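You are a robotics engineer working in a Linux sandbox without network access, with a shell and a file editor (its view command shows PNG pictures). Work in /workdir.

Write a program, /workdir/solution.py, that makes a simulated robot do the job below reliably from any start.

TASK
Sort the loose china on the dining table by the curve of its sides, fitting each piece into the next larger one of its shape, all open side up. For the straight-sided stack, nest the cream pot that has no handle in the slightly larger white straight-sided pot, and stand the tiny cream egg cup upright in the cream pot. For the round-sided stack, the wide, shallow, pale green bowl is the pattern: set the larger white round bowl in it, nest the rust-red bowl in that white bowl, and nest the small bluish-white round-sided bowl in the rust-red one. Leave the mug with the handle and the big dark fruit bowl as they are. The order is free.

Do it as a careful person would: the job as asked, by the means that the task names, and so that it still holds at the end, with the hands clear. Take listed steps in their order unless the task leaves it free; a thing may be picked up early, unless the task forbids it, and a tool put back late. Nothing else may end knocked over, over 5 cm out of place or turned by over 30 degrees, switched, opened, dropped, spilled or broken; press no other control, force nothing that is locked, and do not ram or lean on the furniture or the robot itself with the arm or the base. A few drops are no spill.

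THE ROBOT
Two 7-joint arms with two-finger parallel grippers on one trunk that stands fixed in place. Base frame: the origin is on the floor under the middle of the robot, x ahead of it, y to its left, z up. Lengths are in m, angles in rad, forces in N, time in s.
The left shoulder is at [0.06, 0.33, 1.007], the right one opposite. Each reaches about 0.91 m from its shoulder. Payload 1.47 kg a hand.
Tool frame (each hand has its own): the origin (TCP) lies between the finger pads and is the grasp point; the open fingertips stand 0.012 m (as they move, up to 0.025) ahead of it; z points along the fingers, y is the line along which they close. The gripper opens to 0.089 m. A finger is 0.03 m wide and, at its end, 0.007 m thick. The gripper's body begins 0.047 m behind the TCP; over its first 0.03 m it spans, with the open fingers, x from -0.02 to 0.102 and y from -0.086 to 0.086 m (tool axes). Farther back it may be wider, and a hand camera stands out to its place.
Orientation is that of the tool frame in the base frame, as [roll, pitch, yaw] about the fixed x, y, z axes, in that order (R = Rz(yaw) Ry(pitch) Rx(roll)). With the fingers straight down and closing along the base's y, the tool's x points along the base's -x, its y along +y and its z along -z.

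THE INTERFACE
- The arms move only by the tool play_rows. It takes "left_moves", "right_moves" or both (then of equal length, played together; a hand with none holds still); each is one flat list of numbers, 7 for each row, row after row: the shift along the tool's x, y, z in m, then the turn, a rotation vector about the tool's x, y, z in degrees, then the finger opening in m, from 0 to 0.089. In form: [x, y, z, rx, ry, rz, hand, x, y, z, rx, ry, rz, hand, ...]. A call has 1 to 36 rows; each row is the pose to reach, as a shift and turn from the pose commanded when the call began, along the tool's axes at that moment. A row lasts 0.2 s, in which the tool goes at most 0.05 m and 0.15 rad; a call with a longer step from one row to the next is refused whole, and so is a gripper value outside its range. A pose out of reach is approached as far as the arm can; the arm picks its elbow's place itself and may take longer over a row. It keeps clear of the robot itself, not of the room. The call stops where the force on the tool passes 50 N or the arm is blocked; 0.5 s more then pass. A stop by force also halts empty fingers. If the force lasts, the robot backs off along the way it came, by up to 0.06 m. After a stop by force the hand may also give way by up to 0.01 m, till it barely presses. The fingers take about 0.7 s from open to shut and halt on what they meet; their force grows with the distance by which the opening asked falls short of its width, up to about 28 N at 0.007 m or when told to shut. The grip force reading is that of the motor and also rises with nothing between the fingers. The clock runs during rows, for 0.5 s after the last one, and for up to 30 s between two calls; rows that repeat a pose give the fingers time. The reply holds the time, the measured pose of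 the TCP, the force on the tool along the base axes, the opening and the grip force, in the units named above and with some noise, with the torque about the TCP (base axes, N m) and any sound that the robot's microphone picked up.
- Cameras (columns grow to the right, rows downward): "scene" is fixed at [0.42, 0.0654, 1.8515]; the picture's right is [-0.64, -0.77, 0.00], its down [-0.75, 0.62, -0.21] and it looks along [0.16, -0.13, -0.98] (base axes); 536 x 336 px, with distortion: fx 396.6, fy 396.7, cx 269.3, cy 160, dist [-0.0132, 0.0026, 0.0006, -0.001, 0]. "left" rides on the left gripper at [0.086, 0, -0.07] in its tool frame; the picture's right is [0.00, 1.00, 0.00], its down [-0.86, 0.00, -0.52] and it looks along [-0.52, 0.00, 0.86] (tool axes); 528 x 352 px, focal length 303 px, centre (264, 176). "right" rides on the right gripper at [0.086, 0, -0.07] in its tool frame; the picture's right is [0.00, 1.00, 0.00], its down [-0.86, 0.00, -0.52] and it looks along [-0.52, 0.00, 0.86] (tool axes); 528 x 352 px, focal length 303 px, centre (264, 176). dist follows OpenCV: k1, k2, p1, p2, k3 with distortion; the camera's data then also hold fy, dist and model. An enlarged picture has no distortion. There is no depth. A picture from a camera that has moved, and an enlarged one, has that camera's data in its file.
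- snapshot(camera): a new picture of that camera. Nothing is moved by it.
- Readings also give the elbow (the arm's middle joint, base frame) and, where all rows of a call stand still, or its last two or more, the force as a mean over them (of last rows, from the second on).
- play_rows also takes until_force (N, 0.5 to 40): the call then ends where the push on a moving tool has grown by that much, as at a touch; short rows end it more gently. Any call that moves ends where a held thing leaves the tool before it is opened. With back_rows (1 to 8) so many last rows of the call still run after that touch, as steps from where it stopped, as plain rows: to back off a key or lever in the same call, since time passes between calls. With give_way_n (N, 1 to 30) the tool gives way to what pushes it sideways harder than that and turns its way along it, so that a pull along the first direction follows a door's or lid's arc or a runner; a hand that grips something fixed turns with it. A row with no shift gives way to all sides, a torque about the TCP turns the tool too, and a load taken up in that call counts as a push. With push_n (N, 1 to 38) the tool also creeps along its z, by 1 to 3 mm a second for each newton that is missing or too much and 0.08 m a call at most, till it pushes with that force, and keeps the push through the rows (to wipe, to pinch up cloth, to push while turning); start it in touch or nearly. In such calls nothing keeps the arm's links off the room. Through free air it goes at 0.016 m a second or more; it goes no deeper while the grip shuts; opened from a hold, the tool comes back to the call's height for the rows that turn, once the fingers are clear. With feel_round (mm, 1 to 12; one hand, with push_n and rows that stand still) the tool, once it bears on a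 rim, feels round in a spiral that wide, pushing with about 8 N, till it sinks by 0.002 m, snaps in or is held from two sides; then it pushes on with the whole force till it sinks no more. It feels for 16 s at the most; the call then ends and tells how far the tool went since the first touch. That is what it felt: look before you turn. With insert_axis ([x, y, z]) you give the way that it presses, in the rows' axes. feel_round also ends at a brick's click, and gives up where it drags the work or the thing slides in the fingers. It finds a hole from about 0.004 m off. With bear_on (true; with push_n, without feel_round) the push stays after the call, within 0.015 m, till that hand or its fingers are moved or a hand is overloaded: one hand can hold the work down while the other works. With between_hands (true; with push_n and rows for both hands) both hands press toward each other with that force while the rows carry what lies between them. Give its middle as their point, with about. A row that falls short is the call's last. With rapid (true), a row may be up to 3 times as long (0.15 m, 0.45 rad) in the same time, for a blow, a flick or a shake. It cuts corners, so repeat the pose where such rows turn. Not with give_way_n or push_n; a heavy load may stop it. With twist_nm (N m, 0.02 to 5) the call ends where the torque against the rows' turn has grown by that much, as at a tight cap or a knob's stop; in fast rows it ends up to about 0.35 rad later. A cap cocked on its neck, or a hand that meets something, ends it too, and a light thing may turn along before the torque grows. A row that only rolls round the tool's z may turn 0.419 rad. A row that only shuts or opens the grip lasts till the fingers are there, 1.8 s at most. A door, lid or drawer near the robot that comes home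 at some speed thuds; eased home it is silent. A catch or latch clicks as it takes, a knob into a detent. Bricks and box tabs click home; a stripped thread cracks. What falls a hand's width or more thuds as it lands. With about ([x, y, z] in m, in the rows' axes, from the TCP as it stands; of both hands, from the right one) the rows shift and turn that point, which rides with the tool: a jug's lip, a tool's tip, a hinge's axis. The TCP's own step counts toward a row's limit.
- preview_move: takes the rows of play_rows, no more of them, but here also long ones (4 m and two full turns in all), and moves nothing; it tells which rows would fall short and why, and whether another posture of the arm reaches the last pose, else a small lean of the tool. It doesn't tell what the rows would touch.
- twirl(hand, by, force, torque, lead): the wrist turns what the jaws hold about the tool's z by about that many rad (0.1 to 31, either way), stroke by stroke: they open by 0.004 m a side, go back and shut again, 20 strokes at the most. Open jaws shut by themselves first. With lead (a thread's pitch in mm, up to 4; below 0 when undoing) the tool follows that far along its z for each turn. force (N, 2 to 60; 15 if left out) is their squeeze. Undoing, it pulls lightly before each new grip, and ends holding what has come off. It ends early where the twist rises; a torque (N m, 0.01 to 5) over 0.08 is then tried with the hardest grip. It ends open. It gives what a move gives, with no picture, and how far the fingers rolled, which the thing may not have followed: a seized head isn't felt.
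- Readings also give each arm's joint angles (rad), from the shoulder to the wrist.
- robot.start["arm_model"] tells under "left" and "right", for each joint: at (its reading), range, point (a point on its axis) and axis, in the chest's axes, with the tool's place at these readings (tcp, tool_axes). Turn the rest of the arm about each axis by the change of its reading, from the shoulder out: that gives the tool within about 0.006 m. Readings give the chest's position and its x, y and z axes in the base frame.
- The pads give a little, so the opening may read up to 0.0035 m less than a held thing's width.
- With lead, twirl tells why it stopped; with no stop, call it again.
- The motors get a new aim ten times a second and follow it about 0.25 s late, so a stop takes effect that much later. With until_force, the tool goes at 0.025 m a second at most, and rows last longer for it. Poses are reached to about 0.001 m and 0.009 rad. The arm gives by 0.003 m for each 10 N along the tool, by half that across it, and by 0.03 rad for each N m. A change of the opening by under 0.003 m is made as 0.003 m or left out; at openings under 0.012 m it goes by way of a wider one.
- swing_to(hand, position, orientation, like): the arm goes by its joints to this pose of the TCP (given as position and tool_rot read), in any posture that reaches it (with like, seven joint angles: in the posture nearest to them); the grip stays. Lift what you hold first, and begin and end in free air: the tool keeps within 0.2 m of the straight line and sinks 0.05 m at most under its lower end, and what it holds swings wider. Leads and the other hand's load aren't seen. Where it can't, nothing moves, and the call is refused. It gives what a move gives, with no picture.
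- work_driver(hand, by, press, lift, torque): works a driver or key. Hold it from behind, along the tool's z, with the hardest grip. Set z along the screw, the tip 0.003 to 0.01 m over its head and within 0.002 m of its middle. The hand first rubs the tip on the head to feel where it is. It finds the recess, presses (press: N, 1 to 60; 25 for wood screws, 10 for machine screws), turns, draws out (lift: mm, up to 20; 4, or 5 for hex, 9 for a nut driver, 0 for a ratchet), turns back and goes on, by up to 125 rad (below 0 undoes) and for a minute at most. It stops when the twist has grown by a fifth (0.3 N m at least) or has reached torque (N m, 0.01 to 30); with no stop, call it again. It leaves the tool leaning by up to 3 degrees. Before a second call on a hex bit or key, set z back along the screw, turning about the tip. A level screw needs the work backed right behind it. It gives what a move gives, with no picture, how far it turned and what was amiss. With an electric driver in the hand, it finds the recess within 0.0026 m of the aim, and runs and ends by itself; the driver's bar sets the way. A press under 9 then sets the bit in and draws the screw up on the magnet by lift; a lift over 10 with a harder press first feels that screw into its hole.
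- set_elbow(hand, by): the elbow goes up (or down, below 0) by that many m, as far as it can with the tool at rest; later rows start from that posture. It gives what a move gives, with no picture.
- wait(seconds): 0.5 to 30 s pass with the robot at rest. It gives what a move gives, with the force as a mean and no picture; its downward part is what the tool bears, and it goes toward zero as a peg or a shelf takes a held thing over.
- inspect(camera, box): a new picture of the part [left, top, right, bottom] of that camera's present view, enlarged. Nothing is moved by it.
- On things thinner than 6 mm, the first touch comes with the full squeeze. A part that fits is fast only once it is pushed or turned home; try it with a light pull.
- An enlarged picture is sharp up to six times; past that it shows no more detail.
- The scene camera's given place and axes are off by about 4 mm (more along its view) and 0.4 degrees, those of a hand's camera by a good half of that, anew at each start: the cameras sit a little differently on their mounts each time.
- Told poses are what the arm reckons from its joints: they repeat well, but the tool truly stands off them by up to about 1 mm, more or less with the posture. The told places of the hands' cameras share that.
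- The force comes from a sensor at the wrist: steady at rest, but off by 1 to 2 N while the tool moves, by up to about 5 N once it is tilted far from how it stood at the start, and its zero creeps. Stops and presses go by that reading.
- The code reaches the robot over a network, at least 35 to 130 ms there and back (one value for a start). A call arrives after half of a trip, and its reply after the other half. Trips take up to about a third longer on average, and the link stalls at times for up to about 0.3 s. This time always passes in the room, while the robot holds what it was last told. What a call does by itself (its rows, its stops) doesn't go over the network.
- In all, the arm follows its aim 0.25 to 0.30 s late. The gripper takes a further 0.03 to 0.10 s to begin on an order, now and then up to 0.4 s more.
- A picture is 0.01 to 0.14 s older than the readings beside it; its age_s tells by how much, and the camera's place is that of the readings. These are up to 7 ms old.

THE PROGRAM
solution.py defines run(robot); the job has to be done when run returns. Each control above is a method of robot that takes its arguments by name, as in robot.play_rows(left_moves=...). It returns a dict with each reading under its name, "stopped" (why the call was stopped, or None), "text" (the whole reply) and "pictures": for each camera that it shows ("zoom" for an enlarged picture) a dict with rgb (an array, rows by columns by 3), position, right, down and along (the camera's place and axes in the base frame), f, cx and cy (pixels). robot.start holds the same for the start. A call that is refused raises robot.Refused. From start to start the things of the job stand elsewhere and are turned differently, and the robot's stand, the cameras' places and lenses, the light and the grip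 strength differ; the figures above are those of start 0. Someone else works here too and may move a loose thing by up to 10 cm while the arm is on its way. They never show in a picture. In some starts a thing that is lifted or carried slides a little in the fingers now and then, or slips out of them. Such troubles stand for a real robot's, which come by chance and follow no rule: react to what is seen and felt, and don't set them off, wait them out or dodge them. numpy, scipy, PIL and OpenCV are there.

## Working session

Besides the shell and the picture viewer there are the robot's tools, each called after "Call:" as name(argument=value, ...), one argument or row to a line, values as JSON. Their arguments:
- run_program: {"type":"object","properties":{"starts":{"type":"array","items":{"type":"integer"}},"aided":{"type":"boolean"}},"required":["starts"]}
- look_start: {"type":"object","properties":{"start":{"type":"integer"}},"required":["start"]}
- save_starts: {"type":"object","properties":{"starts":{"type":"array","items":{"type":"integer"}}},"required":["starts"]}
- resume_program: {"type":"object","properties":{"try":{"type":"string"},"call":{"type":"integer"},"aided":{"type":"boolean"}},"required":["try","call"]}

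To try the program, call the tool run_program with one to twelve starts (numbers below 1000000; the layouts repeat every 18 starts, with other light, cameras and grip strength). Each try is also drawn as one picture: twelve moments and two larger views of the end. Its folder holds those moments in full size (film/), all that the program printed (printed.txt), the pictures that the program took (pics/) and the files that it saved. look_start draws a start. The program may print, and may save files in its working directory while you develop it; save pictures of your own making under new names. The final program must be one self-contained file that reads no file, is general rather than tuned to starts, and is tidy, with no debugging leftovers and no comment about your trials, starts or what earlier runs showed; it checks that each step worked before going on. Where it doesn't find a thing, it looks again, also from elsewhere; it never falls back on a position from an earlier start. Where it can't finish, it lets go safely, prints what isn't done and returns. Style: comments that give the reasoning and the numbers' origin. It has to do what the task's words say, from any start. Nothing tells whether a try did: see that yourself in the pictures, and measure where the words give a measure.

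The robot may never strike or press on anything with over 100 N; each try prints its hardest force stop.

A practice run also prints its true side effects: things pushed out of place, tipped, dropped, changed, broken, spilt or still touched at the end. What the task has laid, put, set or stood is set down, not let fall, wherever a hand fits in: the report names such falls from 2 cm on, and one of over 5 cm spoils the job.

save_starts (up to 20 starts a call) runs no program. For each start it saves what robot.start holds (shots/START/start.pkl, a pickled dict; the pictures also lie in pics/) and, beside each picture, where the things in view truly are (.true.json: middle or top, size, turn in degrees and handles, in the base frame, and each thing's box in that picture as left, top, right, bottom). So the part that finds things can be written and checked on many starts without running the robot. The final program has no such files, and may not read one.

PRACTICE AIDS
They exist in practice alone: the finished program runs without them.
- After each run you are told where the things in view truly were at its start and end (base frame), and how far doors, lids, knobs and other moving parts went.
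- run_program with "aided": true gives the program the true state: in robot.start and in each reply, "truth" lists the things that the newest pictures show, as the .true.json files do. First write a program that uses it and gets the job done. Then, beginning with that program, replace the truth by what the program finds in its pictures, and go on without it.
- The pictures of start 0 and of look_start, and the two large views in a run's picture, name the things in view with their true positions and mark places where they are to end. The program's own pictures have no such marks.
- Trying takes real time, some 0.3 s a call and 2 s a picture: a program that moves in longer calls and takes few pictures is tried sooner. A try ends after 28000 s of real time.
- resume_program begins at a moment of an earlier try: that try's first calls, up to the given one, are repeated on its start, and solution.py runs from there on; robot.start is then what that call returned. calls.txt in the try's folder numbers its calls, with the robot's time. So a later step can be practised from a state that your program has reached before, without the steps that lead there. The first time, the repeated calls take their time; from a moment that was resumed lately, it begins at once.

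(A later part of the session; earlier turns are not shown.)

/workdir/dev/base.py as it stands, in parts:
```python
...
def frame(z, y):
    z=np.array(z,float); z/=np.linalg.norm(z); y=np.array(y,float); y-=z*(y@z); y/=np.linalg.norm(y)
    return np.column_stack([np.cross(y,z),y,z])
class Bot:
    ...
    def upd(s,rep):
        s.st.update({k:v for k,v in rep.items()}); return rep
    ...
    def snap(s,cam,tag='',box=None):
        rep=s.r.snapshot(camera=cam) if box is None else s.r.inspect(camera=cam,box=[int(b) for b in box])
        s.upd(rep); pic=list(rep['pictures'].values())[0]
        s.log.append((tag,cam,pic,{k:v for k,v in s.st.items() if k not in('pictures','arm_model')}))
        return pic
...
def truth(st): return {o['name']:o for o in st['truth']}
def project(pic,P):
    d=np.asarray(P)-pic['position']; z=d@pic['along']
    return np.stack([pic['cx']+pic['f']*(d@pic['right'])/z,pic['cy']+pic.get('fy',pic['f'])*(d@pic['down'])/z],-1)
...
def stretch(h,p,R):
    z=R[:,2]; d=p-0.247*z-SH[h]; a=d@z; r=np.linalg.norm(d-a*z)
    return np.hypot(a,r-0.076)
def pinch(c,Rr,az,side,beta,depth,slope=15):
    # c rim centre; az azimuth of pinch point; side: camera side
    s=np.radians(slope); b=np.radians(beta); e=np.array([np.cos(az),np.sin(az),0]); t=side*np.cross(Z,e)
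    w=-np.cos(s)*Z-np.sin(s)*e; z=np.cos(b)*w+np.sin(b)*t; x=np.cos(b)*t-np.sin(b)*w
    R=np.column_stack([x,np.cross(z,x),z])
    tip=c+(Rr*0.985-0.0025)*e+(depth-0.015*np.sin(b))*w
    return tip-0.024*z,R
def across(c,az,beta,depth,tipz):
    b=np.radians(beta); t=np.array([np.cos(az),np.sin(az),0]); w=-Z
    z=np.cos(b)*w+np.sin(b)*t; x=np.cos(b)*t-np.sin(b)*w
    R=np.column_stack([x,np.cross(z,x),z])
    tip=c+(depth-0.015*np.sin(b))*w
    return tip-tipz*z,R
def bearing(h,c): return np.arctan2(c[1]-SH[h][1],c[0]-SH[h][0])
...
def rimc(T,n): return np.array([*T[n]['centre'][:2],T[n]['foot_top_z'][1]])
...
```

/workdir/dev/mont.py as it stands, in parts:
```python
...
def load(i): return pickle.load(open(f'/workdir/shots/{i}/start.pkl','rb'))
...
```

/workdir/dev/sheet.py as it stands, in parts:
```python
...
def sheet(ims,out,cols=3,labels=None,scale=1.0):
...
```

View /workdir/runs/005_start0/film.png

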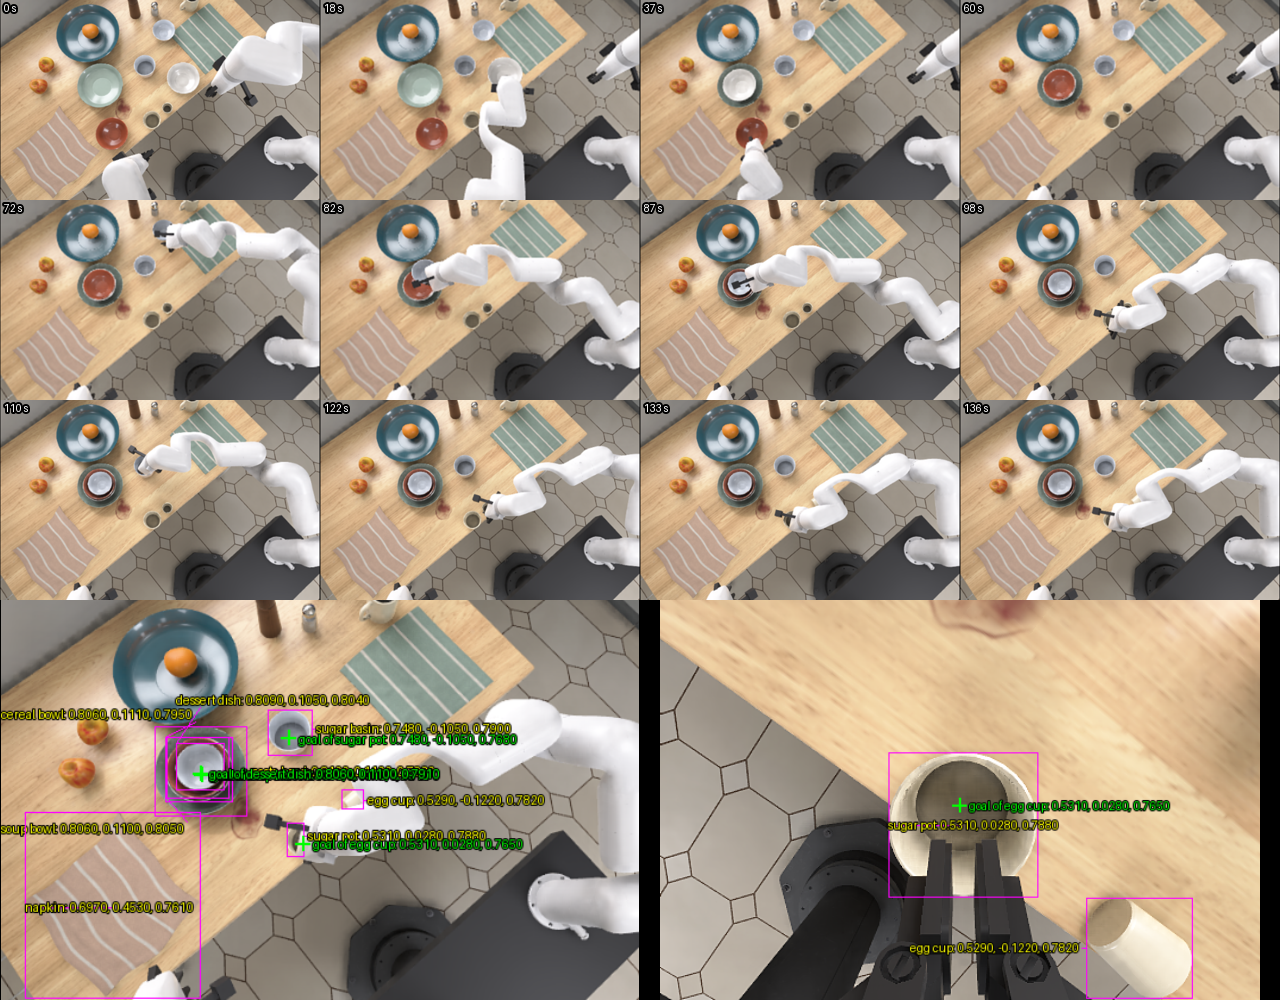

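```bash
cd /workdir && python3 - <<'E'
import pickle
for i in range(18):
    s=pickle.load(open(f'shots/{i}/start.pkl','rb')); print(i,s['left_joint angles'],s['right_joint angles'],s['left_tool_rot'])
E
cat > dev/e5.py <<'E'
def tr(b,n):
    o=truth(b.st).get(n); return o
def quiet(f,*a,**k):
    import io,contextlib
    with contextlib.redirect_stdout(io.StringIO()): return f(*a,**k)
def rel(b,h,n):
    o=tr(b,n); return f"z-tcp {1000*(o['centre'][2]-b.st[h+'_position'][2]):.0f} tilt {o['tilt']} xy {o['centre'][:2]} op {b.st[h+'_opening']} {b.st[h+'_finger_force']} Fz {b.st[h+'_force'][2]}"
def tipz(op): return np.interp(op,[0,0.02,0.035,0.05,0.07,0.08,0.089],[0.0238,0.0245,0.0238,0.022,0.018,0.015,0.012])
def run(robot):
    b=Bot(robot); h='right'
    quiet(b.move,'left',[0.35,0.4,1.1])
    R=frame([0,0,-1],[0,-1,0])
    rep=b.upd(robot.swing_to(hand=h,position=[0.45,-0.25,1.05],orientation=list(map(float,Rot.from_matrix(R).as_euler('xyz'))),like=[0.2,0.0,0,1.8,0,1.2,0.2])); print(rep['text'])
    b.snap('scene')
    def trial(n,kind,beta,d,yaw=0):
        T=truth(b.st); c=rimc(T,n); r=0.04 if n=='sugar pot' else 0.024; az=bearing(h,c)+np.radians(yaw)
        if kind=='across': p,R=across(c,az,beta,d,tipz(2*r)); op0=min(0.089,2*r+0.016); op1=0
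        if kind=='spread': w=2*np.sqrt((r-0.0045)**2-0.015**2)-0.012; p,R=across(c,az,beta,d,tipz(w)); op0=max(0,w-0.022); op1=w+0.015
        if kind=='pinch': p,R=pinch(c,r-(0.0015 if r>0.03 else 0.003),az+np.pi/2,-1,beta,d,6); op0=0.018; op1=0
        quiet(b.move,h,p+0.04*Z,R,op0); rep=quiet(b.move,h,p,R,until_force=5)
        print(n,kind,beta,d,yaw,'|',rep['stopped']); 
        quiet(b.grip,h,op1); print('    shut',rel(b,h,n))
        rep=quiet(b.move,h,p+0.012*Z,R,step=0.004); print('    lift',rel(b,h,n),rep['stopped'])
        for dx in (0.05,0,0.05,0): rep=quiet(b.move,h,p+0.012*Z+[dx,0,0],R)
        b.upd(robot.wait(seconds=3)); print('    held',rel(b,h,n),rep['stopped'])
        quiet(b.move,h,p,R,until_force=3); quiet(b.grip,h,op0); quiet(b.move,h,p+0.04*Z,R); print('    left',rel(b,h,n))
    for a in [('across',0,0.008),('across',0,0.012),('across',20,0.014),('across',20,0.010),('across',0,0.016),('pinch',0,0.012),('pinch',20,0.014),('spread',0,0.02),('spread',20,0.025)]:
        trial('sugar pot',*a,yaw=-30)
    for a in [('across',0,0.008),('across',0,0.012),('across',20,0.014),('across',20,0.010),('pinch',0,0.008),('spread',0,0.008)]:
        trial('egg cup',*a,yaw=30)
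E
cat dev/base.py dev/e5.py > solution.py
```

```text
0 [0.682, -0.3, -0.257, 2.086, -0.077, 1.347, -2.688] [1.684, -0.597, -0.984, 1.852, -0.489, 1.641, -2.389] [-3.141, 0.0, -3.14]
1 [0.688, -0.197, -0.023, 1.752, -0.002, 1.587, -2.477] [1.307, -0.887, -0.656, 2.096, -0.504, 1.784, -2.407] [-3.14, 0.0, 3.141]
2 [0.93, -0.162, -0.405, 1.929, -0.065, 1.363, -2.599] [1.349, -0.66, -0.733, 2.037, -0.424, 1.623, -2.435] [-3.142, 0.0, -3.141]
3 [1.433, -0.361, -0.845, 2.005, -0.272, 1.389, -2.468] [1.321, -0.689, -0.764, 2.19, -0.456, 1.494, -2.423] [-3.142, 0.0, 3.141]
4 [1.482, -0.574, -0.873, 2.107, -0.433, 1.442, -2.384] [0.602, -0.11, -0.084, 1.913, -0.01, 1.339, -2.62] [-3.14, 0.0, -3.14]
5 [0.728, -0.127, -0.213, 1.99, -0.028, 1.278, -2.616] [1.391, -0.565, -0.833, 2.175, -0.415, 1.388, -2.419] [3.141, 0.0, -3.142]
6 [1.061, -0.499, -0.394, 2.037, -0.185, 1.571, -2.429] [1.103, -0.63, -0.428, 2.087, -0.248, 1.639, -2.409] [-3.142, 0.0, -3.14]
7 [0.726, -0.232, -0.068, 1.813, -0.016, 1.56, -2.48] [1.33, -0.688, -0.733, 2.093, -0.44, 1.595, -2.428] [3.141, 0.0, 3.141]
8 [0.581, -0.147, 0.126, 1.967, 0.019, 1.321, -2.442] [1.004, -0.707, -0.674, 2.131, -0.417, 1.597, -2.697] [-3.141, 0.0, 3.142]
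9 [0.922, -0.353, -0.267, 1.934, -0.091, 1.55, -2.468] [1.335, -0.689, -0.723, 2.056, -0.435, 1.634, -2.433] [-3.142, 0.0, -3.14]
10 [1.48, -0.606, -0.85, 2.082, -0.443, 1.494, -2.379] [0.986, -0.407, -0.332, 2.089, -0.131, 1.44, -2.445] [-3.14, 0.002, -3.14]
11 [1.107, -0.641, -0.429, 2.087, -0.253, 1.648, -2.403] [1.042, -0.422, -0.379, 2.098, -0.154, 1.438, -2.424] [-3.141, 0.0, -3.136]
12 [0.89, -0.304, -0.223, 1.977, -0.068, 1.461, -2.459] [1.318, -0.717, -0.723, 2.108, -0.45, 1.609, -2.429] [3.141, 0.0, -3.142]
13 [0.864, -0.267, -0.19, 1.979, -0.052, 1.426, -2.45] [1.56, -0.81, -0.967, 2.087, -0.639, 1.588, -2.379] [3.14, 0.002, -3.138]
14 [0.658, -0.22, -0.007, 1.772, -0.002, 1.59, -2.491] [1.351, -0.628, -0.766, 2.11, -0.421, 1.518, -2.431] [-3.141, 0.0, -3.142]
15 [1.112, -0.606, -0.436, 2.098, -0.244, 1.602, -2.403] [0.923, -0.166, -0.403, 1.969, -0.068, 1.326, -2.601] [3.14, 0.0, -3.14]
16 [0.944, -0.391, -0.291, 2.004, -0.112, 1.515, -2.464] [1.117, -0.569, -0.426, 2.0, -0.223, 1.667, -2.412] [3.14, 0.0, 3.14]
17 [0.478, -0.105, 0.037, 1.941, 0.003, 1.306, -2.628] [1.353, -0.648, -0.764, 2.112, -0.431, 1.534, -2.426] [3.142, 0.0, 3.141]
```

Call:
run_program(
  starts=[3],
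  aided=true,
)

```text
start 3: the program ran to its end; ended at 278 s after 183 calls; force stops 0; side effects: none; picture: runs/006_start3/film.png
truly, at the start (base frame, m): sugar pot middle [0.552, -0.004, 0.788], turned 83.0 degrees; sugar basin1 top [0.816, -0.137, 0.765], turned 24.0 degrees; egg cup middle [0.644, 0.028, 0.784], turned 156.0 degrees; counter sugar top [0.552, -0.004, 0.765], turned 83.0 degrees; cereal bowl middle [0.63, -0.23, 0.788], turned 90.0 degrees; pasta bowl4 top [0.81, 0.11, 0.767], turned 90.0 degrees; soup bowl middle [0.61, 0.21, 0.791], turned 90.0 degrees; cereal bowl4 top [0.63, -0.23, 0.767], turned 90.0 degrees; dessert dish middle [0.817, -0.304, 0.783], turned -161.0 degrees; soup bowl3 top [0.61, 0.21, 0.767], turned 90.0 degrees
truly, at the end (base frame, m): sugar pot middle [0.551, -0.012, 0.788], turned 75.0 degrees; sugar basin1 top [0.816, -0.137, 0.765], turned 24.0 degrees; egg cup middle [0.658, 0.028, 0.784], turned 168.0 degrees; counter sugar top [0.551, -0.012, 0.765], turned 75.0 degrees; cereal bowl middle [0.63, -0.23, 0.788], turned 90.0 degrees; pasta bowl4 top [0.81, 0.11, 0.767], turned 90.0 degrees; soup bowl middle [0.61, 0.21, 0.791], turned 90.0 degrees; cereal bowl4 top [0.63, -0.23, 0.767], turned 90.0 degrees; dessert dish middle [0.817, -0.304, 0.783], turned -161.0 degrees; soup bowl3 top [0.61, 0.21, 0.767], turned 90.0 degrees; pasta bowl middle [0.81, 0.11, 0.783], turned 90.0 degrees; sugar basin middle [0.816, -0.137, 0.79], turned 24.0 degrees; left dining table drawer middle [0.825, 0.308, 0.644], slid to 0.0 (shut 0.0, open 0.605); fruit bowl middle [1.05, 0.0, 0.791], turned 90.0 degrees; orange middle [1.059, -0.014, 0.8]; napkin middle [0.697, 0.453, 0.761], its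 own corners [[0.867, 0.32, 0.762], [0.833, 0.6, 0.764], [0.547, 0.575, 0.761], [0.58, 0.296, 0.761]], 100% lying open
truly, parts that move: right dining table drawer slides from 0 (shut) to 605 (open) mm: 0 at the start, 0 to 0 on the way, 0 at the end; left dining table drawer slides from 0 (shut) to 605 (open) mm: 0 at the start, 0 to 0 on the way, 0 at the end
556, -0.007] op 0.0176 0.2 Fz -0.1
sugar pot spread 0 0.02 -30 | None
    shut z-tcp -29 tilt 0 xy [0.556, -0.007] op 0.0684 0.0 Fz 2.1
    lift z-tcp -39 tilt 1 xy [0.556, -0.009] op 0.068 0.1 Fz -1.6 None
    held z-tcp -39 tilt 1 xy [0.556, -0.009] op 0.068 0.1 Fz -1.0 None
    left z-tcp -62 tilt 0 xy [0.556, -0.011] op 0.0302 0.1 Fz 0.1
sugar pot spread 20 0.025 -30 | None
    shut z-tcp -28 tilt 0 xy [0.55, -0.012] op 0.068 0.0 Fz 1.3
    lift z-tcp -40 tilt 0 xy [0.549, -0.014] op 0.0684 0.0 Fz 3.0 None
    held z-tcp -39 tilt 0 xy [0.551, -0.012] op 0.0684 0.1 Fz 3.6 None
    left z-tcp -67 tilt 0 xy [0.551, -0.012] op 0.0302 0.0 Fz -0.2
egg cup across 0 0.008 30 | None
    shut z-tcp -38 tilt 0 xy [0.656, 0.033] op 0.0472 23.7 Fz 0.3
    lift z-tcp -38 tilt 0 xy [0.655, 0.032] op 0.0472 23.5 Fz -0.9 None
    held z-tcp -38 tilt 0 xy [0.655, 0.032] op 0.0472 23.3 Fz -0.5 None
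    left z-tcp -76 tilt 0 xy [0.656, 0.032] op 0.0641 0.2 Fz 0.2
egg cup across 0 0.012 30 | None
    shut z-tcp -33 tilt 0 xy [0.656, 0.032] op 0.0468 23.9 Fz 0.2
    lift z-tcp -33 tilt 0 xy [0.656, 0.032] op 0.0468 24.2 Fz -0.5 None
    held z-tcp -33 tilt 0 xy [0.657, 0.032] op 0.0468 23.5 Fz -0.5 None
    left z-tcp -73 tilt 0 xy [0.657, 0.031] op 0.0637 0.0 Fz 0.1
egg cup across 20 0.014 30 | None
    shut z-tcp -36 tilt 0 xy [0.658, 0.031] op 0.0468 23.9 Fz -0.2
    lift z-tcp -36 tilt 0 xy [0.657, 0.03] op 0.0468 24.0 Fz -0.4 None
    held z-tcp -36 tilt 0 xy [0.657, 0.031] op 0.0468 23.5 Fz -0.6 None
    left z-tcp -76 tilt 0 xy [0.658, 0.032] op 0.0637 0.0 Fz -0.5
egg cup across 20 0.01 30 | None
    shut z-tcp -40 tilt 0 xy [0.658, 0.032] op 0.0468 23.8 Fz -0.2
    lift z-tcp -40 tilt 0 xy [0.658, 0.031] op 0.0468 23.3 Fz -0.9 None
    held z-tcp -40 tilt 1 xy [0.657, 0.031] op 0.0468 22.6 Fz -0.7 None
    left z-tcp -80 tilt 0 xy [0.657, 0.03] op 0.0637 0.0 Fz 0.0
egg cup pinch 0 0.008 30 | None
    shut z-tcp -39 tilt 1 xy [0.658, 0.029] op 0.0097 23.9 Fz -0.3
    lift z-tcp -39 tilt 2 xy [0.659, 0.03] op 0.0097 24.1 Fz -1.0 None
    held z-tcp -39 tilt 3 xy [0.659, 0.029] op 0.0097 23.4 Fz -1.0 None
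    left z-tcp -81 tilt 0 xy [0.658, 0.028] op 0.0176 0.0 Fz 0.2
egg cup spread 0 0.008 30 | None
    shut z-tcp -40 tilt 1 xy [0.657, 0.027] op 0.0284 0.0 Fz -0.9
    lift z-tcp -40 tilt 0 xy [0.658, 0.027] op 0.0284 0.1 Fz -1.0 None
    held z-tcp -41 tilt 0 xy [0.658, 0.028] op 0.0284 0.0 Fz -1.0 None
    left z-tcp -79 tilt 0 xy [0.658, 0.028] op 0.0 17.3 Fz -0.3
```

```bash
cd /workdir && cut -c1-200 runs/006_start3/printed.txt | head -58 | grep -v -e left_ -e chest
```

```text
t: 5.8
right_position: [0.4498, -0.2496, 1.0507]
right_tool_rot: [3.14, 0.002, -0.005]
right_force: [0.3, -0.1, -0.1]
right_ft_torque: [0.01, 0.05, 0.0]
right_opening: 0.0889
right_finger_force: 0.1
right_joint angles: [0.195, -0.274, 0.009, 2.084, 0.0, 1.333, 0.206]
right_elbow: [0.0321, -0.3352, 1.3031]
sugar pot across 0 0.008 -30 | None
    shut z-tcp -34 tilt 0 xy [0.552, -0.003] op 0.0785 23.6 Fz 0.9
    lift z-tcp -35 tilt 0 xy [0.553, -0.005] op 0.0767 20.3 Fz -1.3 None
    held z-tcp -35 tilt 0 xy [0.552, -0.004] op 0.0767 19.8 Fz -1.4 None
    left z-tcp -74 tilt 0 xy [0.553, -0.005] op 0.0889 0.1 Fz 0.0
sugar pot across 0 0.012 -30 | None
    shut z-tcp -31 tilt 0 xy [0.553, -0.005] op 0.0763 23.7 Fz 2.5
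    lift z-tcp -32 tilt 0 xy [0.552, -0.005] op 0.0763 23.8 Fz -1.3 None
    held z-tcp -32 tilt 0 xy [0.553, -0.006] op 0.0763 23.3 Fz -1.6 None
    left z-tcp -70 tilt 0 xy [0.553, -0.005] op 0.0886 0.0 Fz -0.2
sugar pot across 20 0.014 -30 | None
    shut z-tcp -32 tilt 0 xy [0.553, -0.005] op 0.0763 23.6 Fz 2.9
    lift z-tcp -32 tilt 1 xy [0.553, -0.005] op 0.0763 23.5 Fz -1.4 None
    held z-tcp -32 tilt 4 xy [0.556, -0.007] op 0.076 22.7 Fz -1.1 None
    left z-tcp -72 tilt 0 xy [0.559, -0.008] op 0.0889 0.0 Fz 0.0
sugar pot across 20 0.01 -30 | None
    shut z-tcp -37 tilt 0 xy [0.559, -0.008] op 0.0763 24.1 Fz 0.2
    lift z-tcp -37 tilt 1 xy [0.558, -0.009] op 0.0763 23.2 Fz -1.3 None
    held z-tcp -37 tilt 2 xy [0.558, -0.008] op 0.076 23.5 Fz -1.4 None
    left z-tcp -76 tilt 0 xy [0.559, -0.007] op 0.0886 0.1 Fz 0.0
sugar pot across 0 0.016 -30 | None
    shut z-tcp -26 tilt 0 xy [0.558, -0.008] op 0.076 23.8 Fz 0.2
    lift z-tcp -26 tilt 0 xy [0.559, -0.008] op 0.076 24.0 Fz -1.2 None
    held z-tcp -26 tilt 0 xy [0.559, -0.008] op 0.076 23.9 Fz -1.3 None
    left z-tcp -66 tilt 0 xy [0.559, -0.007] op 0.0889 0.0 Fz 0.2
sugar pot pinch 0 0.012 -30 | None
    shut z-tcp -39 tilt 0 xy [0.559, -0.007] op 0.0061 23.5 Fz 0.2
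    lift z-tcp -40 tilt 1 xy [0.559, -0.007] op 0.0061 23.4 Fz -1.4 None
    held z-tcp -39 tilt 0 xy [0.559, -0.007] op 0.0061 23.3 Fz -0.9 None
    left z-tcp -79 tilt 0 xy [0.558, -0.007] op 0.018 0.1 Fz -0.2
sugar pot pinch 20 0.014 -30 | None
    shut z-tcp -40 tilt 1 xy [0.555, -0.008] op 0.0072 23.6 Fz 0.5
    lift z-tcp -40 tilt 2 xy [0.556, -0.008] op 0.0072 23.7 Fz -0.9 None
    held z-tcp -39 tilt 2 xy [0.556, -0.009] op 0.0072 24.4 Fz -1.0 None
    left z-tcp -80 tilt 0 xy [0.556, -0.007] op 0.0176 0.2 Fz -0.1
sugar pot spread 0 0.02 -30 | None
    shut z-tcp -29 tilt 0 xy [0.556, -0.007] op 0.0684 0.0 Fz 2.1
    lift z-tcp -39 tilt 1 xy [0.556, -0.009] op 0.068 0.1 Fz -1.6 None
    held z-tcp -39 tilt 1 xy [0.556, -0.009] op 0.068 0.1 Fz -1.0 None
```

```bash
cd /workdir && python3 - <<'E'
s=open('dev/e5.py').read()
s=s[:s.index('    def trial')].replace("; print(rep['text'])","")
s+='''    def trial(n,kind,beta,d,yaw=0):
        T=truth(b.st); c=rimc(T,n); r=0.04 if n=='sugar pot' else 0.024; az=bearing(h,c)+np.radians(yaw)
        if T[n]['tilt']>5: return
        if kind=='across': p,R=across(c,az,beta,d,tipz(2*r)); op0=min(0.089,2*r+0.016); op1=0
        if kind=='pinch': p,R=pinch(c,r-(0.0015 if r>0.03 else 0.003),az+np.pi/2,-1,beta,d,6); op0=0.018; op1=0
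        quiet(b.move,h,p+0.04*Z,R,op0); rep=quiet(b.move,h,p,R,step=0.015)
        out=[]
        def rec(rep): o=tr(b,n); out.append(f"{1000*(o['centre'][2]-b.st[h+'_position'][2]):.0f}/{o['tilt']}/{b.st[h+'_opening']*1000:.1f}/{b.st[h+'_finger_force']:.0f}"+('!' if rep['stopped'] else ''))
        rec(quiet(b.grip,h,op1))
        for dd in ([0,0,0.02],[0,0,0.07],[0.08,0,0.07],[0,0,0.07],[0,0,0.01]): rec(quiet(b.move,h,p+dd,R))
        quiet(b.move,h,p,R,until_force=3); quiet(b.grip,h,op0); quiet(b.move,h,p+0.04*Z,R)
        print(n,kind,beta,d,yaw,'t',b.st['t'],' '.join(out))
    for a in [('across',0,0.02),('pinch',0,0.014),('across',0,0.014),('across',20,0.016),('pinch',20,0.014),('across',0,0.010),('across',20,0.013),('pinch',0,0.009),('across',20,0.010)]:
        trial('sugar pot',*a,yaw=10)
        trial('egg cup',*a,yaw=10)
'''
open('dev/e6.py','w').write(s)
E
cat dev/base.py dev/e6.py > solution.py
```

```text
(no output)
```

Call:
run_program(
  starts=[0],
  aided=true,
)

```text
start 0: the program ran to its end; ended at 255 s after 201 calls; force stops 0; side effects: none; picture: runs/007_start0/film.png
truly, at the start (base frame, m): sugar pot middle [0.532, 0.029, 0.788], turned -95.0 degrees; sugar basin1 top [0.748, -0.105, 0.765], turned 8.0 degrees; egg cup middle [0.53, -0.059, 0.784], turned 4.0 degrees; counter sugar top [0.532, 0.029, 0.765], turned -95.0 degrees; cereal bowl middle [0.589, -0.204, 0.788], turned 11.0 degrees; pasta bowl4 top [0.81, 0.11, 0.767], turned 90.0 degrees; soup bowl middle [0.597, 0.2, 0.791], turned 77.0 degrees; cereal bowl4 top [0.589, -0.204, 0.767], turned 11.0 degrees; dessert dish middle [0.834, -0.292, 0.783], turned 1.0 degrees; soup bowl3 top [0.597, 0.2, 0.767], turned 77.0 degrees
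truly, at the end (base frame, m): sugar pot middle [0.609, -0.037, 0.788], turned -97.0 degrees; sugar basin1 top [0.748, -0.105, 0.765], turned 8.0 degrees; egg cup middle [0.533, -0.065, 0.784], turned 4.0 degrees; counter sugar top [0.609, -0.037, 0.765], turned -97.0 degrees; cereal bowl middle [0.589, -0.204, 0.788], turned 11.0 degrees; pasta bowl4 top [0.81, 0.11, 0.767], turned 90.0 degrees; soup bowl middle [0.597, 0.2, 0.791], turned 77.0 degrees; cereal bowl4 top [0.589, -0.204, 0.767], turned 11.0 degrees; dessert dish middle [0.834, -0.292, 0.783], turned 1.0 degrees; soup bowl3 top [0.597, 0.2, 0.767], turned 77.0 degrees; sugar basin middle [0.748, -0.105, 0.79], turned 8.0 degrees; pasta bowl middle [0.81, 0.11, 0.783], turned 90.0 degrees; napkin middle [0.679, -0.448, 0.761], its own corners [[0.818, -0.585, 0.761], [0.808, -0.31, 0.762], [0.541, -0.311, 0.766], [0.541, -0.589, 0.761]], 99% lying open
truly, parts that move: left dining table drawer slides from 0 (shut) to 605 (open) mm: 0 at the start, 0 to 0 on the way, 0 at the end; right dining table drawer slides from 0 (shut) to 605 (open) mm: 0 at the start, 0 to 0 on the way, 0 at the end
sugar pot across 0 0.02 10 t 21.1 -23/0/76.0/28 -24/4/75.7/26 -24/3/75.7/27 -24/4/75.7/27 -24/4/75.7/27 -24/3/75.7/27
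egg cup across 0 0.02 10 t 34.1 -26/0/45.2/28 -26/1/45.2/27 -26/0/45.2/28 -25/0/45.2/28 -26/0/45.2/27 -26/0/45.2/28
sugar pot pinch 0 0.014 10 t 48.5 -37/0/5.5/27 -38/0/5.5/28 -38/0/5.5/27 -37/0/5.5/27 -37/0/5.5/27 -37/0/5.5/27
egg cup pinch 0 0.014 10 t 62.4 -34/1/9.3/28 -34/1/9.3/28 -34/1/9.3/28 -34/1/9.3/28 -34/1/9.3/27 -34/1/9.3/28
sugar pot across 0 0.014 10 t 77.4 -28/0/75.7/28 -29/0/75.7/27 -29/0/75.7/28 -28/0/75.7/28 -28/0/75.7/28 -29/0/75.7/28
egg cup across 0 0.014 10 t 90.9 -32/1/45.5/28 -32/1/45.5/28 -32/0/45.5/28 -31/1/45.5/28 -32/0/45.5/28 -31/0/45.5/28
sugar pot across 20 0.016 10 t 104.6 -29/0/76.0/28 -30/1/76.0/28 -30/0/76.0/28 -30/0/76.0/28 -30/1/76.0/28 -30/0/76.0/28
egg cup across 20 0.016 10 t 118.7 -35/0/45.5/28 -34/1/45.5/28 -34/1/45.5/28 -35/0/45.5/28 -34/1/45.5/28 -34/1/45.5/28
sugar pot pinch 20 0.014 10 t 132.8 -40/0/0.0/22 -60/0/0.0/22 -111/0/0.0/22 -111/0/0.0/22 -110/0/0.0/22 -51/0/0.0/22
egg cup pinch 20 0.014 10 t 146.5 -35/5/9.9/28 -36/5/9.9/28 -36/5/9.9/28 -36/5/9.9/28 -36/5/9.9/28 -36/5/9.9/28
sugar pot across 0 0.01 10 t 160.4 -32/0/78.3/28 -32/1/78.3/28 -32/0/78.3/28 -32/0/78.3/28 -32/1/78.3/28 -33/0/78.3/28
egg cup across 0 0.01 10 t 174.6 -36/0/46.1/28 -36/1/46.1/28 -36/0/46.1/27 -36/1/46.1/27 -37/0/46.1/28 -36/0/46.1/28
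sugar pot across 20 0.013 10 t 188.4 -33/0/78.3/28 -34/0/78.3/28 -33/0/78.3/27 -33/0/78.3/28 -34/1/77.7/26 -33/1/77.7/26
egg cup across 20 0.013 10 t 201.4 -38/0/46.1/28 -37/1/46.1/28 -37/0/46.1/28 -37/0/46.1/28 -37/0/46.1/28 -37/0/46.1/28
sugar pot pinch 0 0.009 10 t 214.1 -43/0/6.1/28 -43/0/6.1/27 -43/1/5.5/27 -44/1/5.5/28 -43/1/5.5/27 -43/1/5.5/27
egg cup pinch 0 0.009 10 t 228.0 -38/0/9.3/28 -38/1/9.3/28 -38/0/9.3/28 -38/0/9.3/28 -37/0/9.3/28 -41/2/8.7/28
sugar pot across 20 0.01 10 t 241.1 -36/0/76.0/28 -55/2/76.0/0 -63/0/0.0/17! -106/0/0.0/22 -106/0/0.0/22 -46/0/0.0/22
egg cup across 20 0.01 10 t 255.0 -40/0/45.5/28 -40/0/45.5/27 -40/0/45.5/28 -40/0/45.5/27 -39/0/45.5/28 -40/0/45.5/28
```

```bash
cd /workdir
cat > dev/fing.py <<'E'
import sys; sys.path.insert(0,'/workdir/dev')
from base import *; from sheet import sheet
ims=[];lab=[]
for i in range(18):
    s=pickle.load(open(f'/workdir/shots/{i}/start.pkl','rb'))
    for h in ('left','right'):
        pic=s['pictures'][h]; p=np.array(s[h+'_position']);R=Rot.from_euler('xyz',s[h+'_tool_rot']).as_matrix()
        if h=='left': print(i,pic['rgb'].shape,pic['f'],pic['cx'],pic['cy'],pic.get('dist'),(R.T@(pic['position']-p)).round(4),(R.T@pic['along']).round(3),s[h+'_opening'],'scene',s['pictures']['scene']['rgb'].shape[:2],s['pictures']['scene'].get('dist'),s['pictures']['scene'].get('model'))
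        if i in(1,2,5) :
            K=3; im=cv2.resize((255*(pic['rgb'][200:,:,::-1]/255.)**0.6).astype(np.uint8),None,fx=K,fy=K,interpolation=cv2.INTER_CUBIC)
            for sg in(-1,1):
                w=0.0887/2
                for pts in ([(0.015,w,-0.027),(0.015,w,0.012),(-0.015,w,0.012),(-0.015,w,-0.027)],[(0.015,w,0.012),(0.015,w+.006,0.012),(0.015,w+.006,0.0035),(0.015,w+.012,0.0035),(0.015,w+.012,-0.027)]):
                    uv=(project(pic,p+(np.array(pts)*[1,sg,1])@R.T)-[0,200])*K
                    cv2.polylines(im,[np.int32(uv)],False,(0,0,255),1)
            ims.append(im);lab.append(f'{i}{h}')
sheet(ims[::2],'/workdir/dev/sheet.png',1,lab[::2])
E
python3 dev/fing.py
```

```text
0 (352, 528, 3) 303.3 264.0 176.0 None [ 0.0867  0.0009 -0.0703] [-0.517 -0.001  0.856] 0.0887 scene (336, 536) [-0.0132  0.0026  0.0006 -0.001   0.    ] radial
1 (352, 528, 3) 303.3 264.0 176.0 None [ 0.0872  0.0006 -0.0702] [-0.517 -0.001  0.856] 0.0888 scene (336, 536) [-0.0132  0.0026  0.0006 -0.001   0.    ] radial
2 (352, 528, 3) 303.3 264.0 176.0 None [ 0.0867 -0.0013 -0.0703] [-0.518  0.     0.856] 0.0888 scene (336, 536) [-0.0132  0.0026  0.0006 -0.001   0.    ] radial
3 (352, 528, 3) 303.3 264.0 176.0 None [ 0.0849  0.0013 -0.0705] [-0.518  0.001  0.856] 0.0889 scene (336, 536) [-0.0132  0.0026  0.0006 -0.001   0.    ] radial
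4 (352, 528, 3) 303.3 264.0 176.0 None [ 0.0847  0.0015 -0.0704] [-0.517 -0.001  0.856] 0.0888 scene (336, 536) [-0.0132  0.0026  0.0006 -0.001   0.    ] radial
5 (352, 528, 3) 303.3 264.0 176.0 None [ 0.0856 -0.0017 -0.0706] [-0.517 -0.001  0.856] 0.0887 scene (336, 536) [-0.0132  0.0026  0.0006 -0.001   0.    ] radial
6 (352, 528, 3) 303.3 264.0 176.0 None [ 0.0874 -0.0001 -0.0703] [-0.519 -0.001  0.855] 0.0888 scene (336, 536) [-0.0132  0.0026  0.0006 -0.001   0.    ] radial
7 (352, 528, 3) 303.3 264.0 176.0 None [ 0.0862 -0.0008 -0.0705] [-0.517  0.     0.856] 0.0887 scene (336, 536) [-0.0132  0.0026  0.0006 -0.001   0.    ] radial
8 (352, 528, 3) 303.3 264.0 176.0 None [ 0.0861  0.0017 -0.0704] [-0.516 -0.001  0.856] 0.0889 scene (336, 536) [-0.0132  0.0026  0.0006 -0.001   0.    ] radial
9 (352, 528, 3) 303.3 264.0 176.0 None [ 0.0859  0.0015 -0.0705] [-0.517 -0.001  0.856] 0.0888 scene (336, 536) [-0.0132  0.0026  0.0006 -0.001   0.    ] radial
10 (352, 528, 3) 303.3 264.0 176.0 None [ 0.0838  0.0006 -0.0706] [-0.517 -0.001  0.856] 0.0888 scene (336, 536) [-0.0132  0.0026  0.0006 -0.001   0.    ] radial
11 (352, 528, 3) 303.3 264.0 176.0 None [ 0.0849  0.0008 -0.0705] [-0.516 -0.001  0.857] 0.0888 scene (336, 536) [-0.0132  0.0026  0.0006 -0.001   0.    ] radial
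12 (352, 528, 3) 303.3 264.0 176.0 None [ 0.0845  0.     -0.0703] [-0.518  0.001  0.855] 0.0888 scene (336, 536) [-0.0132  0.0026  0.0006 -0.001   0.    ] radial
13 (352, 528, 3) 303.3 264.0 176.0 None [ 0.0865 -0.0007 -0.0704] [-0.517  0.     0.856] 0.0888 scene (336, 536) [-0.0132  0.0026  0.0006 -0.001   0.    ] radial
14 (352, 528, 3) 303.3 264.0 176.0 None [ 0.0848 -0.0019 -0.0703] [-0.517  0.003  0.856] 0.0889 scene (336, 536) [-0.0132  0.0026  0.0006 -0.001   0.    ] radial
15 (352, 528, 3) 303.3 264.0 176.0 None [ 0.0843 -0.0006 -0.0704] [-0.517 -0.     0.856] 0.0887 scene (336, 536) [-0.0132  0.0026  0.0006 -0.001   0.    ] radial
16 (352, 528, 3) 303.3 264.0 176.0 None [ 0.0841  0.0007 -0.0705] [-0.516  0.001  0.857] 0.089 scene (336, 536) [-0.0132  0.0026  0.0006 -0.001   0.    ] radial
17 (352, 528, 3) 303.3 264.0 176.0 None [ 0.0872 -0.0006 -0.0705] [-0.517  0.003  0.856] 0.0888 scene (336, 536) [-0.0132  0.0026  0.0006 -0.001   0.    ] radial
```

View /workdir/dev/sheet.png

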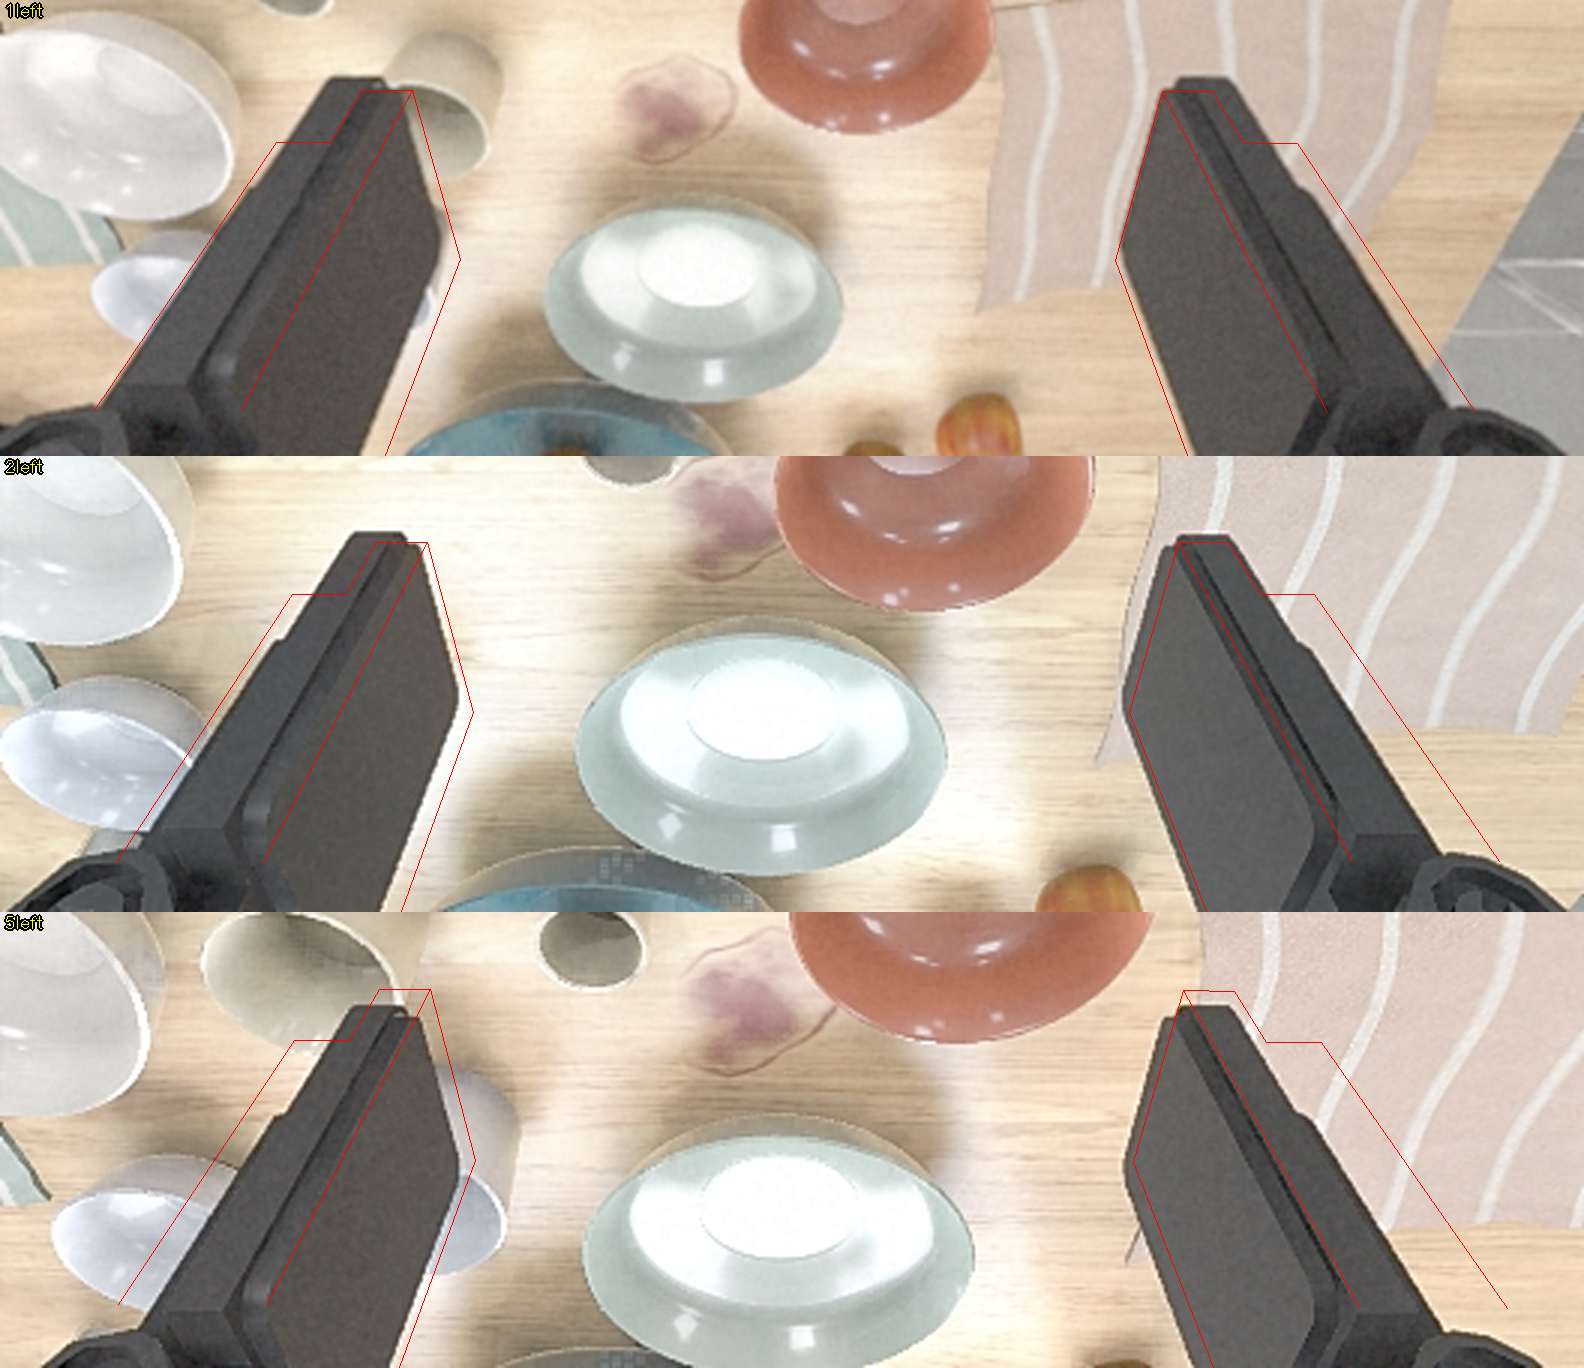

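Call:
save_starts(
  starts=[100,101,102,103,104,105,106,107,108,109,110,111,112,113,114,115,116,117,118,119],
)

```text
shots/100: start.pkl, pics/000_scene.true.json, pics/000_right.true.json, pics/000_left.true.json
shots/101: start.pkl, pics/000_scene.true.json, pics/000_right.true.json, pics/000_left.true.json
shots/102: start.pkl, pics/000_scene.true.json, pics/000_right.true.json, pics/000_left.true.json
shots/103: start.pkl, pics/000_scene.true.json, pics/000_right.true.json, pics/000_left.true.json
shots/104: start.pkl, pics/000_scene.true.json, pics/000_right.true.json, pics/000_left.true.json
shots/105: start.pkl, pics/000_scene.true.json, pics/000_right.true.json, pics/000_left.true.json
shots/106: start.pkl, pics/000_scene.true.json, pics/000_right.true.json, pics/000_left.true.json
shots/107: start.pkl, pics/000_scene.true.json, pics/000_right.true.json, pics/000_left.true.json
shots/108: start.pkl, pics/000_scene.true.json, pics/000_right.true.json, pics/000_left.true.json
shots/109: start.pkl, pics/000_scene.true.json, pics/000_right.true.json, pics/000_left.true.json
shots/110: start.pkl, pics/000_scene.true.json, pics/000_right.true.json, pics/000_left.true.json
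shots/111: start.pkl, pics/000_scene.true.json, pics/000_right.true.json, pics/000_left.true.json
shots/112: start.pkl, pics/000_scene.true.json, pics/000_right.true.json, pics/000_left.true.json
shots/113: start.pkl, pics/000_scene.true.json, pics/000_right.true.json, pics/000_left.true.json
shots/114: start.pkl, pics/000_scene.true.json, pics/000_right.true.json, pics/000_left.true.json
shots/115: start.pkl, pics/000_scene.true.json, pics/000_right.true.json, pics/000_left.true.json
shots/116: start.pkl, pics/000_scene.true.json, pics/000_right.true.json, pics/000_left.true.json
shots/117: start.pkl, pics/000_scene.true.json, pics/000_right.true.json, pics/000_left.true.json
shots/118: start.pkl, pics/000_scene.true.json, pics/000_right.true.json, pics/000_left.true.json
shots/119: start.pkl, pics/000_scene.true.json, pics/000_right.true.json, pics/000_left.true.json
```

Call:
save_starts(
  starts=[120,121,122,123,124,125,126,127,128,129,130,131,132,133,134,135,136,137,138,139],
)

```text
shots/120: start.pkl, pics/000_scene.true.json, pics/000_right.true.json, pics/000_left.true.json
shots/121: start.pkl, pics/000_scene.true.json, pics/000_right.true.json, pics/000_left.true.json
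shots/122: start.pkl, pics/000_scene.true.json, pics/000_right.true.json, pics/000_left.true.json
shots/123: start.pkl, pics/000_scene.true.json, pics/000_right.true.json, pics/000_left.true.json
shots/124: start.pkl, pics/000_scene.true.json, pics/000_right.true.json, pics/000_left.true.json
shots/125: start.pkl, pics/000_scene.true.json, pics/000_right.true.json, pics/000_left.true.json
shots/126: start.pkl, pics/000_scene.true.json, pics/000_right.true.json, pics/000_left.true.json
shots/127: start.pkl, pics/000_scene.true.json, pics/000_right.true.json, pics/000_left.true.json
shots/128: start.pkl, pics/000_scene.true.json, pics/000_right.true.json, pics/000_left.true.json
shots/129: start.pkl, pics/000_scene.true.json, pics/000_right.true.json, pics/000_left.true.json
shots/130: start.pkl, pics/000_scene.true.json, pics/000_right.true.json, pics/000_left.true.json
shots/131: start.pkl, pics/000_scene.true.json, pics/000_right.true.json, pics/000_left.true.json
shots/132: start.pkl, pics/000_scene.true.json, pics/000_right.true.json, pics/000_left.true.json
shots/133: start.pkl, pics/000_scene.true.json, pics/000_right.true.json, pics/000_left.true.json
shots/134: start.pkl, pics/000_scene.true.json, pics/000_right.true.json, pics/000_left.true.json
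shots/135: start.pkl, pics/000_scene.true.json, pics/000_right.true.json, pics/000_left.true.json
shots/136: start.pkl, pics/000_scene.true.json, pics/000_right.true.json, pics/000_left.true.json
shots/137: start.pkl, pics/000_scene.true.json, pics/000_right.true.json, pics/000_left.true.json
shots/138: start.pkl, pics/000_scene.true.json, pics/000_right.true.json, pics/000_left.true.json
shots/139: start.pkl, pics/000_scene.true.json, pics/000_right.true.json, pics/000_left.true.json
```

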